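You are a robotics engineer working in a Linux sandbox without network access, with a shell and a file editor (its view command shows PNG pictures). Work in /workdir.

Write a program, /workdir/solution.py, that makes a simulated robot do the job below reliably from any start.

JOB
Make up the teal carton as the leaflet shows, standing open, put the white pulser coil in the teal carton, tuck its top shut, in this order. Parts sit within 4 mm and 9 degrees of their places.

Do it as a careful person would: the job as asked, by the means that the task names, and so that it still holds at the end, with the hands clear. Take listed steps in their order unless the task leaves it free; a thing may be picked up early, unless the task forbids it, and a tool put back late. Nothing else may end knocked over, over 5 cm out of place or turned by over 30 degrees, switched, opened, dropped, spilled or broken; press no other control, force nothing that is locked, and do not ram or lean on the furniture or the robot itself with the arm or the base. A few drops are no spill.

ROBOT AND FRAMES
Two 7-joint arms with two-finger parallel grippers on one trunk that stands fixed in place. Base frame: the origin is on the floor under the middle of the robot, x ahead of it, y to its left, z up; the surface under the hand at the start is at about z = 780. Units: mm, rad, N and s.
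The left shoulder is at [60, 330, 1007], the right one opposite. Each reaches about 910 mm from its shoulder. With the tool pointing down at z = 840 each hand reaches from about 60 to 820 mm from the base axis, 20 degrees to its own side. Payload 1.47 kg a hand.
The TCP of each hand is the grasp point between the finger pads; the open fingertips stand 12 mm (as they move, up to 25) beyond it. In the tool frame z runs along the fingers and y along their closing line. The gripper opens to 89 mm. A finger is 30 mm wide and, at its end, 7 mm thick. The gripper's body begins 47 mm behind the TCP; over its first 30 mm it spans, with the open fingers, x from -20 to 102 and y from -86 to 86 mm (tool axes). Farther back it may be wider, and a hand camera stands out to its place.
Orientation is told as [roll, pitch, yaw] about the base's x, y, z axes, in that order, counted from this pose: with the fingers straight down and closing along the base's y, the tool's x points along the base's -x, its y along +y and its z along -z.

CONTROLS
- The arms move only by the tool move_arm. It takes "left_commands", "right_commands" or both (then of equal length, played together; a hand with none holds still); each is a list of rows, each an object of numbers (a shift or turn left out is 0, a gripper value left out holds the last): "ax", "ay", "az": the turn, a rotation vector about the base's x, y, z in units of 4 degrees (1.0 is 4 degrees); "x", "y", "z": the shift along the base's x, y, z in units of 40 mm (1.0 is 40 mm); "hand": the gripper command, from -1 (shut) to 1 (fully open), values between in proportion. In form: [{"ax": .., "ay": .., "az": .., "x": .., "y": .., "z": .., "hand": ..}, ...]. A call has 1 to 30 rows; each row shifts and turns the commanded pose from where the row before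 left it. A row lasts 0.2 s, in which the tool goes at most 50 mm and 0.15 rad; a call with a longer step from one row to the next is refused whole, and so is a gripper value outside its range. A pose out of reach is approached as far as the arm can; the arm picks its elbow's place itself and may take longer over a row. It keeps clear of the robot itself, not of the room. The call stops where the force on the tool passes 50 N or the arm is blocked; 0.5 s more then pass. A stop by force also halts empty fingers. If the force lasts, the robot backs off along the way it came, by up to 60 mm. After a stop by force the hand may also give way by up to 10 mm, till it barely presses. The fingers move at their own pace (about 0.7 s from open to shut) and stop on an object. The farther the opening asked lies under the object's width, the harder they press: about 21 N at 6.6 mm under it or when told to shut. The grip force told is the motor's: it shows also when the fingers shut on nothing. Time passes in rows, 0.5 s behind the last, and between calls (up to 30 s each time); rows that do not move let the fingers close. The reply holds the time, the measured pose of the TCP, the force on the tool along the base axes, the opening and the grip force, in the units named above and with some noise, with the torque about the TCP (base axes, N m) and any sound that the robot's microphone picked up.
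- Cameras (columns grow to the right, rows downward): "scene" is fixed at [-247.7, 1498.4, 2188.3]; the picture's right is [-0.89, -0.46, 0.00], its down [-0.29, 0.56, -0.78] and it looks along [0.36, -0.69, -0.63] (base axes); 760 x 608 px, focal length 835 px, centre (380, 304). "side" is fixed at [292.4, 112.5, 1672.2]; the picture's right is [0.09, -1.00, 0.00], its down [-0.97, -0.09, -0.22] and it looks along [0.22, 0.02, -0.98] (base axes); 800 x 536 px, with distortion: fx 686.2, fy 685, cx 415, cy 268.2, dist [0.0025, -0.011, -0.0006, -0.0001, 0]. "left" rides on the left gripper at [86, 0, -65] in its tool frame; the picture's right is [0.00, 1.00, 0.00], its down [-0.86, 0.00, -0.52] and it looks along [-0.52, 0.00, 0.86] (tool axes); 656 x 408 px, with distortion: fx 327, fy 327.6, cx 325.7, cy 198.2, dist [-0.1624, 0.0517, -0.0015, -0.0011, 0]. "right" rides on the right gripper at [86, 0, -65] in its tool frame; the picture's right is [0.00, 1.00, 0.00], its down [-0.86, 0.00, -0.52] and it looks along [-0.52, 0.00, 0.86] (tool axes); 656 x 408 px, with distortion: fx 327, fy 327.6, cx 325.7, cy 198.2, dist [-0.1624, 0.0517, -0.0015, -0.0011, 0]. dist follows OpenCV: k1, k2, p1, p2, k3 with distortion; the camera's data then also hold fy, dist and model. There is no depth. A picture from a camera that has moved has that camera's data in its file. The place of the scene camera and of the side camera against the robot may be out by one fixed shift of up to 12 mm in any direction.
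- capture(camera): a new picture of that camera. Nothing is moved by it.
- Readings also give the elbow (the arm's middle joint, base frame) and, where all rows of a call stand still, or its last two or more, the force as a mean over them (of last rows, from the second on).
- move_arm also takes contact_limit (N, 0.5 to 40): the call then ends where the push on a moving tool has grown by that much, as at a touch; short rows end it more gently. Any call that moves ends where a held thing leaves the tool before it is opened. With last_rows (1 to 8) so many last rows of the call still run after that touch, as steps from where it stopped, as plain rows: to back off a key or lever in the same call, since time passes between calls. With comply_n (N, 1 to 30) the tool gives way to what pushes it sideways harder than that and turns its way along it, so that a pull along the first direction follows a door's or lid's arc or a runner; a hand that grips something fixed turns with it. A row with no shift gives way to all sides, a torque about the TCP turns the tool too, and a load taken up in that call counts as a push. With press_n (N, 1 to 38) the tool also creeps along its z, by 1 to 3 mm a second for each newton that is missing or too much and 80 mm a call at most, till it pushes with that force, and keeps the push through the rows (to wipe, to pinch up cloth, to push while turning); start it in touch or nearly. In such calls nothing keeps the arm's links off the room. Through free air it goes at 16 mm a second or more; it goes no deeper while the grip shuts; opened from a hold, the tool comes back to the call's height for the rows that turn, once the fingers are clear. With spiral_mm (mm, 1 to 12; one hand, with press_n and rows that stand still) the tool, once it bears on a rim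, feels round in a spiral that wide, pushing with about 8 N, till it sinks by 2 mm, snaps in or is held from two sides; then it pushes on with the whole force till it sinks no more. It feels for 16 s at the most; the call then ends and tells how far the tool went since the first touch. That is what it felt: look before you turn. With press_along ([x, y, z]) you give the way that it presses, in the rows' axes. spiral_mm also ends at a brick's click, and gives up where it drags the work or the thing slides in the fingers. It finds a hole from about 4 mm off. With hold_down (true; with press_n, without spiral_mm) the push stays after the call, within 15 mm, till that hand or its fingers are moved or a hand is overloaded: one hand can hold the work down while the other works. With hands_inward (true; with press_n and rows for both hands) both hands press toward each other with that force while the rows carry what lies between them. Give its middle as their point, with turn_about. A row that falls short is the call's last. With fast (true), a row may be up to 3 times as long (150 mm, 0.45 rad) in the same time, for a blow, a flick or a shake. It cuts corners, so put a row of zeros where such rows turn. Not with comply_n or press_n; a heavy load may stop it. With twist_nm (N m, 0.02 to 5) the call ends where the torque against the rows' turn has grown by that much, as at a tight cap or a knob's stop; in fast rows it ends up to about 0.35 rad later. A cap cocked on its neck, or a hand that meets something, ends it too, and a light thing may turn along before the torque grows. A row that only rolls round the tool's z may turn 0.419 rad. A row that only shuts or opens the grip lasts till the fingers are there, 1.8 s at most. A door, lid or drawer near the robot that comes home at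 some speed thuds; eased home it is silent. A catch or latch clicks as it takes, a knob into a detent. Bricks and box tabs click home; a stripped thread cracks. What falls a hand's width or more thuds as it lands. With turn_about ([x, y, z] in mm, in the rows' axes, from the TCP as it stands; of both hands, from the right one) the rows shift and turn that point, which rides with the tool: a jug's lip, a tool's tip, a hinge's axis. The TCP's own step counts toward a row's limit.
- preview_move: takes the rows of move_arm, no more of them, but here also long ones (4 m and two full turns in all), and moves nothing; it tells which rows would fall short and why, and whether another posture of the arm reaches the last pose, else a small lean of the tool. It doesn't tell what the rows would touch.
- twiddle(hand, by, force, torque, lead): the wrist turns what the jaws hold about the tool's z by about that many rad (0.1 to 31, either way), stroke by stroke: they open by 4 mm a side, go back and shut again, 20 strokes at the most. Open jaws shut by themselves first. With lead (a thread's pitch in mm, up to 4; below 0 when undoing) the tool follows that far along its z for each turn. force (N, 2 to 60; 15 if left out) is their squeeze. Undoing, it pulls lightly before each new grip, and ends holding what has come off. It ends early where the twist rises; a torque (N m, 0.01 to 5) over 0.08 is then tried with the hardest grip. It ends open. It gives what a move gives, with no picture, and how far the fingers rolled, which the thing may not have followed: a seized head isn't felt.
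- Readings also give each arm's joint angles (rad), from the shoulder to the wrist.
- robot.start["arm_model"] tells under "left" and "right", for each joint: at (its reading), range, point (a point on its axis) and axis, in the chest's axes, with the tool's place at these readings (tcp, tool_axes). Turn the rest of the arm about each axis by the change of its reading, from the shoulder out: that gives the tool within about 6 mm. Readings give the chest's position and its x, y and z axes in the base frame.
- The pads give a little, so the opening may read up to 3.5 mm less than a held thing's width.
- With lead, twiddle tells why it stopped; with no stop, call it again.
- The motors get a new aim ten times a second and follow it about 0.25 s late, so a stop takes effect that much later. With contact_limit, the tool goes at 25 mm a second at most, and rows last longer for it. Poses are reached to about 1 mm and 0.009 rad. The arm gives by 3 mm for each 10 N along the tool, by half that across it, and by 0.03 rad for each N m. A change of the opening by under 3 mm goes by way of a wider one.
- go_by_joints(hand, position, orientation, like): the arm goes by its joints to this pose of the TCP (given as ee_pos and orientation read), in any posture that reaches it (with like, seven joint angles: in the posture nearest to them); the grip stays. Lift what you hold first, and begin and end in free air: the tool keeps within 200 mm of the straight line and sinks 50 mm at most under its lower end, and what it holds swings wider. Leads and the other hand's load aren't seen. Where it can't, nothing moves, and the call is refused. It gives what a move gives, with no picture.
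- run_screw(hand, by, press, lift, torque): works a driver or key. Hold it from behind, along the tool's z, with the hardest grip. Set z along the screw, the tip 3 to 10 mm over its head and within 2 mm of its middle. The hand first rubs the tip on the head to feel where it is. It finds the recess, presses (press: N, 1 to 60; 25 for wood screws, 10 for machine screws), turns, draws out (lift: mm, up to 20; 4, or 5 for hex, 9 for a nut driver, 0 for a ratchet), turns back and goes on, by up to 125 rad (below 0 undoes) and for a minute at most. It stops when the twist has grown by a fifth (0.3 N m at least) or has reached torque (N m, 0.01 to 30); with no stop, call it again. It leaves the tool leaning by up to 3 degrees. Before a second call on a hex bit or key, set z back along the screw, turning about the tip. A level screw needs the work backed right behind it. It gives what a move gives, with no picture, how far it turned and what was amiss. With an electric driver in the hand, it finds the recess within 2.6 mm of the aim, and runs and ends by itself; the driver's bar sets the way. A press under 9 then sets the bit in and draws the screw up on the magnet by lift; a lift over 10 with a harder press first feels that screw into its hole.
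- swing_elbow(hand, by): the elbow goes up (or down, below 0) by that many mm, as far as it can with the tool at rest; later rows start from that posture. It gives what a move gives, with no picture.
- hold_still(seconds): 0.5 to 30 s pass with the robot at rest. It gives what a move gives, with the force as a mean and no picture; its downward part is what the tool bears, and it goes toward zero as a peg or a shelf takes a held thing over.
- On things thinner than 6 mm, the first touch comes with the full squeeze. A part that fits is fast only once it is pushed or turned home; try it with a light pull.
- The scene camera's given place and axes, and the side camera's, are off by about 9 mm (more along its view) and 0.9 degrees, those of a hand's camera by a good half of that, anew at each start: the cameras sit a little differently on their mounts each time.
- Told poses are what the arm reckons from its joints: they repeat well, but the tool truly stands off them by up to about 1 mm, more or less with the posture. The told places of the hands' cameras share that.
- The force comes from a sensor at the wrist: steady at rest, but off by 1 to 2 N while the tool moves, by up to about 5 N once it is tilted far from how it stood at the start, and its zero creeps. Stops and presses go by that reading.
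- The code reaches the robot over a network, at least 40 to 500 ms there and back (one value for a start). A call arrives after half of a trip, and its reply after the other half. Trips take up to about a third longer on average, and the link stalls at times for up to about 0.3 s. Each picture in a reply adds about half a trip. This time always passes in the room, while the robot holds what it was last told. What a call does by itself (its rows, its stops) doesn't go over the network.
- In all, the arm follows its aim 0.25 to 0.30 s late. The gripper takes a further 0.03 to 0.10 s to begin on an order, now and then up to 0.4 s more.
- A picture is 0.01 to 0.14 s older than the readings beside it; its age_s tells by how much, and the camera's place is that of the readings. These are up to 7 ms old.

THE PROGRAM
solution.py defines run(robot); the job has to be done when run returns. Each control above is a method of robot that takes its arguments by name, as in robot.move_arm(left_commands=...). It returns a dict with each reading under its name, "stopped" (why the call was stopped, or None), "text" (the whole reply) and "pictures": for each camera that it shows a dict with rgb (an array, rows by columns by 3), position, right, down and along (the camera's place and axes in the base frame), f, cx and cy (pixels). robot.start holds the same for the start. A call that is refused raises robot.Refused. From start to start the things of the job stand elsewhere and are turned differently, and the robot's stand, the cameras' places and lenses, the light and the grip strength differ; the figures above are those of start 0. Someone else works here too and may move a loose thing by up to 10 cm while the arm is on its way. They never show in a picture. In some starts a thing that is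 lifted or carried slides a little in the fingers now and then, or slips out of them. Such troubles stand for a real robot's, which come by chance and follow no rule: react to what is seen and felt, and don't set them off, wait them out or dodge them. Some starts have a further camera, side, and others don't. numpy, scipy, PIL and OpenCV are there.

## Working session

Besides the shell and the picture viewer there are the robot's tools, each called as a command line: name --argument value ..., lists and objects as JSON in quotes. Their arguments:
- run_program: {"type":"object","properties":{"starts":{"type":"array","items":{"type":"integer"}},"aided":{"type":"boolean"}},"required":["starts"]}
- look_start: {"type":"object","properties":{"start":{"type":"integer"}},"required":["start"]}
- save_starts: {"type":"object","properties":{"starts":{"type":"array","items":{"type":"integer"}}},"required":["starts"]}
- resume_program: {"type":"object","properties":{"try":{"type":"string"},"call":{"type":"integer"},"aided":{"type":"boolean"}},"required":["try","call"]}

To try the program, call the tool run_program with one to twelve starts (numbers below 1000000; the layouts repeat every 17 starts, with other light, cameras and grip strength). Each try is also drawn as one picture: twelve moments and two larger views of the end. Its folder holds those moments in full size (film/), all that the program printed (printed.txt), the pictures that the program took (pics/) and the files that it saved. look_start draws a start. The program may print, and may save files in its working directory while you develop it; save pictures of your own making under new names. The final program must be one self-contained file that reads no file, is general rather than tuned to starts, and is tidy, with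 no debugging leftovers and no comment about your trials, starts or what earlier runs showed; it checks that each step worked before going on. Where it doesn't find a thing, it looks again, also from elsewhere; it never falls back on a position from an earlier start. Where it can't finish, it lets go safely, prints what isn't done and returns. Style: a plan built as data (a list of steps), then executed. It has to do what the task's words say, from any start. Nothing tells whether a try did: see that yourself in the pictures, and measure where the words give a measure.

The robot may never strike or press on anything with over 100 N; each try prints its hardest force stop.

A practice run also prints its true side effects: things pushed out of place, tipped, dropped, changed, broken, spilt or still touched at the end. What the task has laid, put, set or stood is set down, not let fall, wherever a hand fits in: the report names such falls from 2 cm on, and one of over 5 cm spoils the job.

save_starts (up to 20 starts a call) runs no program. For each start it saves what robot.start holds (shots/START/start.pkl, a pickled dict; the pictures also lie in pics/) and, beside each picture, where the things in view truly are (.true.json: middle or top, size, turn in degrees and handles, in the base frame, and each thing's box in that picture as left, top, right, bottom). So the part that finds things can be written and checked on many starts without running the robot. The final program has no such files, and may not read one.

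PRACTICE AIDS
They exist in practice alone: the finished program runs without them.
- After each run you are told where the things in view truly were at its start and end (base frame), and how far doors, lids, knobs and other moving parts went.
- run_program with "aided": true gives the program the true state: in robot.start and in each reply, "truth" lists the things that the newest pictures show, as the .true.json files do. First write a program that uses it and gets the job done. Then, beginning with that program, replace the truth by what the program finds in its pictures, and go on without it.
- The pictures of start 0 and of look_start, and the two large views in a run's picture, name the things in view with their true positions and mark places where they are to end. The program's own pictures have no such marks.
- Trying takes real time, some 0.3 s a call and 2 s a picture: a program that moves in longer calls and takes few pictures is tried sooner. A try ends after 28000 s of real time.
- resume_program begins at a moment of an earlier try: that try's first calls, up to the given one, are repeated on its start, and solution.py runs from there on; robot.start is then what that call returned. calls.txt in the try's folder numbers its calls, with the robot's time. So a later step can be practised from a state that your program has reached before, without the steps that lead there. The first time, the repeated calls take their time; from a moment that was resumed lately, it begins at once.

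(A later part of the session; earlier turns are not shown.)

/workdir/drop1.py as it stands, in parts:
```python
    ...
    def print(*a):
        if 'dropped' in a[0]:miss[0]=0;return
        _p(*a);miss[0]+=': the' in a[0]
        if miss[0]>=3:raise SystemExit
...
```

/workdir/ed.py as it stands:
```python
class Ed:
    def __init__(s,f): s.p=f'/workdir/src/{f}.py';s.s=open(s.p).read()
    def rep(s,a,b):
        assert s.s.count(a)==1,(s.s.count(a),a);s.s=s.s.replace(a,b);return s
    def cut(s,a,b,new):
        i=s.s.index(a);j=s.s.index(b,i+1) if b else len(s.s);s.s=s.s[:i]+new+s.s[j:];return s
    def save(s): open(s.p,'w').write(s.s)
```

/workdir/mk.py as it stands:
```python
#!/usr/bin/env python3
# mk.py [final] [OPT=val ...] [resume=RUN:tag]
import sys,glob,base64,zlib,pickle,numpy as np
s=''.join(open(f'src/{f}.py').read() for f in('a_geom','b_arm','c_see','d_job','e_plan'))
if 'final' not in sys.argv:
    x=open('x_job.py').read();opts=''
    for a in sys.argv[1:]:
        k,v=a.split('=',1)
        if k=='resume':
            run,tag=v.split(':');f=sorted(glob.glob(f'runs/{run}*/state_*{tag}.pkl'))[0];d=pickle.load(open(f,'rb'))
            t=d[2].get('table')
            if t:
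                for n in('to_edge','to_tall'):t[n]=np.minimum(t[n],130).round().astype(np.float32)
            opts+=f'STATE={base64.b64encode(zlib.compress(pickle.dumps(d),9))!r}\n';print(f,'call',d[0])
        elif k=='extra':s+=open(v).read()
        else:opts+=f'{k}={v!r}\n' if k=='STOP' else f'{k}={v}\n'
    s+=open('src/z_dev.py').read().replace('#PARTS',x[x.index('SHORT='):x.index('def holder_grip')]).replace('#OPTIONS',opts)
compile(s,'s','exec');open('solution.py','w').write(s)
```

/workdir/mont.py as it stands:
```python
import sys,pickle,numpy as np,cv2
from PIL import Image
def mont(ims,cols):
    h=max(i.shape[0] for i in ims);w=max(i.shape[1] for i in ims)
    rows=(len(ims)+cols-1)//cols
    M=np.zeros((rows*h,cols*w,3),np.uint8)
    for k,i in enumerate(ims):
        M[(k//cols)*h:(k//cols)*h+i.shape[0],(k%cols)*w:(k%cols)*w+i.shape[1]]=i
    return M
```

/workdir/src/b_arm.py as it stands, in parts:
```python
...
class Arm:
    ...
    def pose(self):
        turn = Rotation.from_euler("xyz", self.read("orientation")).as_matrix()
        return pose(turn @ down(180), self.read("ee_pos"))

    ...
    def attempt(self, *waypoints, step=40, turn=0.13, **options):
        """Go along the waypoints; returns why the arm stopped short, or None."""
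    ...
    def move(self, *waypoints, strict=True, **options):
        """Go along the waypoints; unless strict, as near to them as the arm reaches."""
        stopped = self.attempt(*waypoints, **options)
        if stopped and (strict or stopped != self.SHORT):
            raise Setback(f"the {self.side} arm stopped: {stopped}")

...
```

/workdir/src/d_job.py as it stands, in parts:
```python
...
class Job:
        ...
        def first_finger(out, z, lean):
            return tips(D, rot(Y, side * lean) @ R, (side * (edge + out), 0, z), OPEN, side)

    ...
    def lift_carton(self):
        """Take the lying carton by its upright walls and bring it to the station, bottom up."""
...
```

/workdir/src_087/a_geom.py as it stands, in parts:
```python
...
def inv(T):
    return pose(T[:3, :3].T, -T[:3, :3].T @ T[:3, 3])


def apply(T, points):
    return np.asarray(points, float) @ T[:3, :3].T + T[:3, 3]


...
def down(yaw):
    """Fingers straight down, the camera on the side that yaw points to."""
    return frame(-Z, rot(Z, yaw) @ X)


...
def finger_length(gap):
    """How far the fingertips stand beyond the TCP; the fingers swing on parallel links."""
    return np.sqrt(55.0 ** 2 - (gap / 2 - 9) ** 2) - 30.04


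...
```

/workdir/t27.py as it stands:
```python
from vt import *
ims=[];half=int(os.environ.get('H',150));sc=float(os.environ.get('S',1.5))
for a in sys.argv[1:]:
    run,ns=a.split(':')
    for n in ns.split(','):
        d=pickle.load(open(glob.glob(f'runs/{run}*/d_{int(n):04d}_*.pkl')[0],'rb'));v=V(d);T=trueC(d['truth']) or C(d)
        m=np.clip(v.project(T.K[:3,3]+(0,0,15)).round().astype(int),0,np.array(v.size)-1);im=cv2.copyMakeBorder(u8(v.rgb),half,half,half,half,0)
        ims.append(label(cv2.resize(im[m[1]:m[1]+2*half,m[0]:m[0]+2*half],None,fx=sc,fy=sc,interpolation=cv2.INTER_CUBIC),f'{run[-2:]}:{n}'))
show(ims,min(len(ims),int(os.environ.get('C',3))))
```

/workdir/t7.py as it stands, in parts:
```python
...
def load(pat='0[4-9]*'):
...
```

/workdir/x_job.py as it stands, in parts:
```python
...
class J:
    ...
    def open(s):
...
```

resume_program --try "081_start51" --call 41 --aided true

```text
start 51: the program ran to its end; ended at 342 s after 164 calls; force stops 0; side effects: teal carton  side is still touched; teal carton  flap a is still touched; teal carton  side b is still touched; teal carton  flap b is still touched; picture: runs/094_start51/film.png
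truly, at the start (base frame, mm): white pulser coil middle [490.0, 47.0, 790.0], turned -53.0 degrees; teal carton top [603.0, 192.0, 819.0], turned -167.0 degrees; back box flap middle [565.0, -144.0, 915.0], turned to -18.0 degrees (shut 90.0, open -18.0); left box flap middle [456.0, -230.0, 912.0], turned to -18.0 degrees (shut 90.0, open -18.0); sealed carton middle [495.0, -183.0, 850.0], turned 0.0 degrees; top tuck middle [540.0, 272.0, 802.0], turned to 0.0 degrees (shut 90.0, open 0.0); sealed carton middle [542.0, -183.0, 850.0], turned 0.0 degrees; top lid middle [546.0, 245.0, 802.0], turned to 0.0 degrees (shut 90.0, open 0.0); sealed carton middle [588.0, -183.0, 850.0], turned 0.0 degrees; sealed carton middle [495.0, -230.0, 850.0], turned 0.0 degrees; carton panel middle [556.0, 202.0, 802.0], turned to 6.0 degrees (shut 0.0, open 90.0); sealed carton middle [542.0, -230.0, 850.0], turned 0.0 degrees; top far-side dust flap middle [590.0, 243.0, 800.0], turned to 0.0 degrees (shut 90.0, open 0.0); sealed carton middle [635.0, -183.0, 850.0], turned 0.0 degrees; bottom label-side dust flap middle [562.0, 170.0, 799.0], turned to -0.0 degrees (shut 90.0, open 0.0); sealed carton middle [588.0, -230.0, 850.0], turned 0.0 degrees
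truly, at the end (base frame, mm): teal carton middle [515.0, 22.0, 961.0], turned -166.0 degrees; white pulser coil middle [490.0, 47.0, 790.0], turned -53.0 degrees; teal carton top [509.0, 44.0, 981.0], turned -166.0 degrees; carton panel middle [504.0, 65.0, 960.0], turned to 89.7 degrees (shut 0.0, open 90.0); top lid middle [504.0, 64.0, 916.0], turned to 3.3 degrees (shut 90.0, open 0.0); top far-side dust flap middle [527.0, 49.0, 929.0], turned to 19.5 degrees (shut 90.0, open 0.0); side panel middle [487.0, 38.0, 960.0], turned to 89.7 degrees (shut 0.0, open 90.0); carton panel middle [531.0, 49.0, 960.0], turned to 89.7 degrees (shut 0.0, open 90.0); top label-side dust flap middle [490.0, 38.0, 928.0], turned to 14.2 degrees (shut 90.0, open 0.0); bottom label-side dust flap middle [486.0, 39.0, 993.0], turned to -4.6 degrees (shut 90.0, open 0.0); bottom far-side dust flap middle [531.0, 48.0, 993.0], turned to 0.7 degrees (shut 90.0, open 0.0); top tuck middle [505.0, 62.0, 888.0], turned to 0.1 degrees (shut 90.0, open 0.0); bottom lid middle [514.0, 22.0, 1005.0], turned to 0.6 degrees (shut 90.0, open 0.0); bottom tuck middle [514.0, 23.0, 1033.0], turned to -0.0 degrees (shut 90.0, open 0.0); left box flap middle [456.0, -230.0, 912.0], turned to -18.0 degrees (shut 90.0, open -18.0); back box flap middle [565.0, -144.0, 915.0], turned to -18.0 degrees (shut 90.0, open -18.0)
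truly, parts that move: back box flap turns from 90 (shut) to -18 (open) degrees: -18 at the start, -18 to -18 on the way, -18 at the end; left box flap turns from 90 (shut) to -18 (open) degrees: -18 at the start, -18 to -18 on the way, -18 at the end; top tuck turns from 90 (shut) to 0 (open) degrees: 0 at the start, 0 to 0.1 on the way, 0.1 at the end; top lid turns from 90 (shut) to 0 (open) degrees: 0 at the start, 0 to 3.3 on the way, 3.3 at the end; carton panel turns from 0 (shut) to 90 (open) degrees: 6 at the start, 6 to 6 on the way, 6 at the end; top far-side dust flap turns from 90 (shut) to 0 (open) degrees: 0 at the start, 0 to 19.5 on the way, 19.5 at the end; bottom label-side dust flap turns from 90 (shut) to 0 (open) degrees: -0 at the start, -4.6 to -0 on the way, -4.6 at the end; right box flap turns from 90 (shut) to -18 (open) degrees: -18 at the start, -18 to -18 on the way, -18 at the end
ton has folded flat again
47 put_blank_back: refit 0.49 k0 S23 tilt0 [-1,0,1,0,-1,0] edges [[-8,18],[76,35]]S24 [[-9,17],[76,34]]S23 refit 0.48 k0 S26 tilt0 [0,-1,1,0,0,0] edges [[-5,17],[79,37]]S26 [[-5,17],[78,36]]S26
63 open_blank: <stopped in row 6 (left hand): the force on the tool changed >
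open the blank: the left arm stopped: stopped in row 6 (left hand): the force on the tool changed by as much as was asked; the commanded pose now lies on the row's line, as far along as the tool got
68 open_blank: <stopped in row 6 (left hand): the force on the tool changed >
open the blank: the left arm stopped: stopped in row 6 (left hand): the force on the tool changed by as much as was asked; the commanded pose now lies on the row's line, as far along as the tool got
73 open_blank: <stopped in row 6 (left hand): the force on the tool changed >
open the blank: the left arm stopped: stopped in row 6 (left hand): the force on the tool changed by as much as was asked; the commanded pose now lies on the row's line, as far along as the tool got
88 lift_carton: refit 0.55 k3 S24 tilt-0 [-1,0,0,1,1,0] edges [[-4,35],[79,18]]S23 [[-5,35],[78,17]]S24
lift the carton: the carton has folded flat again
94 put_blank_back: <stopped in row 4 (left hand): the force on the tool changed > refit 0.55 k3 S90 tilt-8 [-4,0,2,5,39,7] <stopped in row 4 (left hand): the force on the tool changed > refit 0.55 k3 S90 tilt-8 [-3,-1,2,5,39,7] <stopped in row 5 (left hand): the force on the tool changed > refit 0.56 k3 S90 tilt-8 [-3,-1,2,5,39,7] <stopped in row 6 (left hand): the force on the tool changed > refit 0.55 k3 S90 tilt-8 [-4,0,2,5,39,7] <stopped in row 7 (left hand): the force on the tool changed > refit 0.56 k3 S90 tilt-8 [-4,0,2,5,39,7]
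put the blank back: the flat carton does not go back into its place
136 put_blank_back: <stopped in row 8 (left hand): the force on the tool changed > refit 0.68 k3 S90 tilt-8 [-4,0,2,5,39,7] <stopped in row 9 (left hand): the force on the tool changed > refit 0.68 k3 S90 tilt-8 [-4,-1,2,5,40,7] <stopped in row 9 (left hand): the force on the tool changed > refit 0.68 k3 S90 tilt-9 [-4,0,2,6,41,8] <stopped in row 11 (left hand): the force on the tool changed> refit 0.68 k0 S90 tilt-13 [-4,-1,2,7,45,11] refit 0.72 k3 S90 tilt-8 [-3,-1,2,6,40,7]
put the blank back: the flat carton does not go back into its place
178 put_blank_back: refit 0.69 k3 S90 tilt-9 [-3,0,2,6,40,8]
196 lift_carton: refit 0.68 k3 S104 tilt-0 [-1,-1,0,0,0,0]
calls 205 t 342
```

```bash
cd /workdir && cat > t47.py <<'E'
from vt import *
r=glob.glob(f'runs/{sys.argv[1]}*')[0];rest=pickle.load(open(sorted(glob.glob(r+'/state_*lift_carton.pkl'))[0],'rb'))[2]['rest']
for c,tag,n,k,o in pickle.load(open(r+'/log.pkl','rb')):
    if int(sys.argv[2])<=c<=int(sys.argv[3]) and n=='move_arm' and (tag=='open_blank' or 'contact_limit' in k):
        T=inv(rest)@pose(Rotation.from_euler('xyz',o['left_orientation']).as_matrix()@down(180),o['left_ee_pos']);g=o['left_finger_gap']
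        print(c,apply(T,[(0,-g/2,finger_length(g)),(0,g/2,finger_length(g))])[:,::2].ravel(),'gap',g,o['left_grip_force'],np.array(o['left_contact_force'])[::2],o['left_moment'][1],len(k['left_commands']),(o['stopped'] or '')[11:17],o.get('dev',''))
E
python3 t47.py 094 63 112; python3 t48.py 094 | awk 'NR%4==1' | head -12; H=170 S=1.2 python3 t27.py 094:67,94,102
```

```text
64 [-8.8 49.2 79.6 56.4] gap 88.9 0.0 [0. 0.] -0.01 4  S26 [-5. 17. 78. 36.]
66 [-6.3 33.3 82.1 40.1] gap 88.9 0.0 [0.2 0. ] 0.03 6 row 6  S26 [-5. 17. 78. 36.]
67 [-6.1 33.7 82.3 40.5] gap 88.9 0.1 [ 0.1 -0.1] 0.02 1  S26 [-5. 17. 78. 36.]
68 [-11.   83.9  77.4  90.7] gap 88.9 0.1 [0.1 0. ] 0.01 4  S26 [-5. 17. 78. 36.]
69 [-10.3  50.2  78.1  57. ] gap 88.9 0.1 [0.1 0. ] 0.04 3  S26 [-5. 17. 78. 36.]
71 [-6.2 29.2 82.2 36. ] gap 88.9 0.2 [-0.3 -0.2] 0.0 6 row 6  S26 [-5. 17. 78. 36.]
72 [-6.1 30.2 82.3 37. ] gap 88.9 0.0 [ 0.  -0.1] 0.01 1  S26 [-5. 17. 78. 36.]
73 [-10.1  80.3  78.2  88. ] gap 88.9 0.0 [ 0.  -0.2] 0.01 4  S26 [-5. 17. 78. 36.]
74 [-9.6 49.8 78.7 57.3] gap 88.9 0.1 [0.2 0.3] 0.04 3  S26 [-5. 17. 78. 36.]
76 [-5.  23.8 83.5 31.1] gap 88.9 0.0 [0.  0.2] 0.02 6 row 6  S26 [-5. 17. 78. 36.]
77 [-4.9 23.9 83.5 31.2] gap 88.9 0.1 [0.1 0. ] 0.03 1  S26 [-5. 17. 78. 36.]
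78 [-8.9 73.9 79.5 80.7] gap 88.9 0.0 [0.3 0. ] 0.05 4  S26 [-5. 17. 78. 36.]
79 [-9.8 49.4 78.6 56.1] gap 88.9 0.0 [0.  0.2] 0.02 3  S26 [-5. 17. 78. 36.]
81 [-5.4 21.4 83.1 28.2] gap 88.9 0.0 [-0.8  1. ] -0.02 6  S26 [-5. 17. 78. 36.]
83 [-7.4  8.5 79.  28.5] gap 88.9 0.0 [ 0.1 -0.1] 0.02 7  S24 [-8. 17. 76. 35.]
84 [10.  35.4 43.6 49. ] gap 36.3 0.1 [ 0.1 -0.4] 0.0 13  S34 [ 7. 51. 78.  9.]
86 [-25.2  33.3  51.2  33.2] gap 76.4 0.1 [ 0.2 -0.1] 0.05 10  S24 [-5. 35. 78. 17.]
88 [-25.1  77.6  50.9  77.8] gap 76.0 0.0 [ 0.  -0.3] 0.01 2  S24 [-5. 35. 78. 17.]
97 [-5.2 50.3 82.  34.9] gap 88.5 0.1 [0.2 0.1] 0.04 23 row 4  
105 [-5.8 49.7 81.3 34.1] gap 88.5 0.1 [0.1 0. ] 0.03 23 row 4  
t51/d_0043_lift_carton.pkl [-14.2   3.9   9. ] 0.3 [44.0, 86.0, 19.0]
/d_0061_put_blank_back.pkl [1.1 3.5 9. ] -0.7 [44.0, 86.0, 19.0]
rt51/d_0075_open_blank.pkl [1.1 3.5 9. ] -0.7 [44.0, 86.0, 19.0]
t51/d_0092_lift_carton.pkl [3.6 0.9 9. ] 1.3 [44.0, 86.0, 19.0]
/d_0110_put_blank_back.pkl [3.6 0.9 9. ] 1.3 [44.0, 86.0, 19.0]
/d_0126_put_blank_back.pkl [3.6 0.9 9. ] 1.3 [44.0, 86.0, 19.0]
/d_0144_put_blank_back.pkl [3.6 0.9 9. ] 1.3 [44.0, 86.0, 19.0]
/d_0160_put_blank_back.pkl [3.6 0.9 9. ] 1.3 [44.0, 86.0, 19.0]
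/d_0176_put_blank_back.pkl [3.6 0.9 9. ] 1.3 [44.0, 86.0, 19.0]
rt51/d_0190_open_blank.pkl [3.6 0.9 9. ] 1.3 [44.0, 86.0, 19.0]Traceback (most recent call last):
  File "/workdir/t27.py", line 6, in <module>
    d=pickle.load(open(glob.glob(f'runs/{run}*/d_{int(n):04d}_*.pkl')[0],'rb'));v=V(d);T=trueC(d['truth']) or C(d)
                       ~~~~~~~~~~~~~~~~~~~~~~~~~~~~~~~~~~~~~~~~~~~~~~^^^
IndexError: list index out of range
```

```bash
cd /workdir && python3 - <<'E'
from vt import *
r=glob.glob('runs/094*')[0];rest=pickle.load(open(sorted(glob.glob(r+'/state_*lift_carton.pkl'))[0],'rb'))[2]['rest']
for f in sorted(glob.glob(r+'/d_*.pkl')):
    d=pickle.load(open(f,'rb'))
    for t in d['truth'] or []:
        if 'leaf' in t['name']:print(f[-26:],apply(inv(rest),t['centre']),t['yaw'],t.get('size'))
for c,tag,n,k,o in pickle.load(open(r+'/log.pkl','rb')):
    if c in(66,71,97,105):print(c,o['left_joint angles'],o['left_moment'],o['left_contact_force'])
for s in range(17):
    ts=[t for f in glob.glob(f'shots/{s}/pics/*.true.json') for t in json.load(open(f))] if 0 else None
E
ls runs/094*/film shots/0 shots/0/pics | head -40
```

```text
t51/d_0043_lift_carton.pkl [ 144.5 -110.7  133. ] -89.0 [420.0, 193.0, 265.0]
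t51/d_0045_lift_carton.pkl [ 144.5 -110.7  133. ] -89.0 [420.0, 193.0, 265.0]
/d_0053_put_blank_back.pkl [ 144.5 -110.7  133. ] -89.0 [420.0, 193.0, 265.0]
/d_0055_put_blank_back.pkl [ 144.5 -110.7  133. ] -89.0 [420.0, 193.0, 265.0]
/d_0061_put_blank_back.pkl [ 144.5 -110.7  133. ] -89.0 [420.0, 193.0, 265.0]
/d_0063_put_blank_back.pkl [ 144.5 -110.7  133. ] -89.0 [420.0, 193.0, 265.0]
rt51/d_0065_open_blank.pkl [ 144.5 -110.7  133. ] -89.0 [420.0, 193.0, 265.0]
rt51/d_0070_open_blank.pkl [ 147.2 -112.3  133. ] -89.0 [420.0, 193.0, 265.0]
rt51/d_0075_open_blank.pkl [ 149.2 -112.8  133. ] -90.0 [420.0, 193.0, 265.0]
rt51/d_0080_open_blank.pkl [ 151.1 -113.2  133. ] -90.0 [420.0, 193.0, 265.0]
rt51/d_0082_open_blank.pkl [ 151.1 -113.2  133. ] -90.0 [420.0, 193.0, 265.0]
t51/d_0090_lift_carton.pkl [ 151.1 -113.2  133. ] -90.0 [420.0, 193.0, 265.0]
t51/d_0092_lift_carton.pkl [ 151.1 -113.2  133. ] -90.0 [420.0, 193.0, 265.0]
/d_0100_put_blank_back.pkl [ 152.1 -113.4  133. ] -90.0 [420.0, 193.0, 265.0]
/d_0102_put_blank_back.pkl [ 152.1 -113.4  133. ] -90.0 [420.0, 193.0, 265.0]
/d_0108_put_blank_back.pkl [ 152.9 -114.6  133. ] -91.0 [420.0, 193.0, 265.0]
/d_0110_put_blank_back.pkl [ 152.9 -114.6  133. ] -91.0 [420.0, 193.0, 265.0]
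/d_0116_put_blank_back.pkl [ 152.9 -114.6  133. ] -91.0 [420.0, 193.0, 265.0]
/d_0118_put_blank_back.pkl [ 152.9 -114.6  133. ] -91.0 [420.0, 193.0, 265.0]
/d_0124_put_blank_back.pkl [ 154.8 -115.1  133. ] -91.0 [420.0, 193.0, 265.0]
/d_0126_put_blank_back.pkl [ 154.8 -115.1  133. ] -91.0 [420.0, 193.0, 265.0]
/d_0132_put_blank_back.pkl [ 154.8 -115.1  133. ] -91.0 [420.0, 193.0, 265.0]
/d_0134_put_blank_back.pkl [ 154.8 -115.1  133. ] -91.0 [420.0, 193.0, 265.0]
/d_0142_put_blank_back.pkl [ 155.8 -115.3  133. ] -91.0 [420.0, 193.0, 265.0]
/d_0144_put_blank_back.pkl [ 155.8 -115.3  133. ] -91.0 [420.0, 193.0, 265.0]
/d_0150_put_blank_back.pkl [ 157.8 -115.7  133. ] -91.0 [420.0, 193.0, 265.0]
/d_0152_put_blank_back.pkl [ 157.8 -115.7  133. ] -91.0 [420.0, 193.0, 265.0]
/d_0158_put_blank_back.pkl [ 158.7 -115.9  133. ] -92.0 [420.0, 193.0, 265.0]
/d_0160_put_blank_back.pkl [ 158.7 -115.9  133. ] -92.0 [420.0, 193.0, 265.0]
/d_0166_put_blank_back.pkl [ 159.7 -116.2  133. ] -92.0 [420.0, 193.0, 265.0]
/d_0168_put_blank_back.pkl [ 159.7 -116.2  133. ] -92.0 [420.0, 193.0, 265.0]
/d_0174_put_blank_back.pkl [ 159.7 -116.2  133. ] -92.0 [420.0, 193.0, 265.0]
/d_0176_put_blank_back.pkl [ 159.7 -116.2  133. ] -92.0 [420.0, 193.0, 265.0]
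/d_0184_put_blank_back.pkl [ 159.7 -116.2  133. ] -92.0 [420.0, 193.0, 265.0]
/d_0186_put_blank_back.pkl [ 159.7 -116.2  133. ] -92.0 [420.0, 193.0, 265.0]
rt51/d_0188_open_blank.pkl [ 159.7 -116.2  133. ] -92.0 [420.0, 193.0, 265.0]
rt51/d_0190_open_blank.pkl [ 159.7 -116.2  133. ] -92.0 [420.0, 193.0, 265.0]
t51/d_0198_lift_carton.pkl [ 163.4 -118.   133. ] -92.0 [420.0, 193.0, 265.0]
t51/d_0200_lift_carton.pkl [ 163.4 -118.   133. ] -92.0 [420.0, 193.0, 265.0]
66 [0.243, 0.435, -0.031, 1.901, -0.026, 0.737, 1.955] [0.01, 0.03, 0.0] [0.2, 0.0, 0.0]
71 [0.246, 0.443, -0.037, 1.902, -0.014, 0.724, 1.946] [-0.09, 0.0, -0.01] [-0.3, 0.6, -0.2]
97 [0.312, 0.6, -0.169, 1.58, 0.178, 1.138, 1.869] [-0.01, 0.04, 0.01] [0.2, 0.0, 0.1]
105 [0.349, 0.609, -0.215, 1.573, 0.202, 1.148, 1.852] [-0.02, 0.03, 0.01] [0.1, 0.1, 0.0]
runs/094_start51/film:
00_0s.png
01_20s.png
02_45s.png
03_66s.png
04_93s.png
05_110s.png
06_140s.png
07_166s.png
08_208s.png
09_245s.png
10_306s.png
11_342s.png

shots/0:
pics
start.pkl

shots/0/pics:
000_left.json
000_left.png
000_left.true.json
000_right.json
000_right.png
000_right.true.json
000_scene.json
000_scene.png
000_scene.true.json
000_side.json
000_side.png
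000_side.true.json
```

```bash
cd /workdir && python3 - <<'E'
from ed import Ed
e=Ed('d_job')
e.rep('arm.move(first_finger(3.5, -deep, steep), step=5, contact_limit=3)','arm.move(first_finger(3.5, -deep, steep), step=5, contact_limit=3 if fresh else 8)')
e.rep('arm.attempt(*path[2:], step=3, contact_limit=3)','arm.attempt(*path[2:], step=3, contact_limit=8)')
e.rep('step=5, turn=0.03, contact_limit=6)','step=5, turn=0.03, contact_limit=8)')
e.save()
E
cp -r src src_095; ./mk.py
```

```text
(no output)
```

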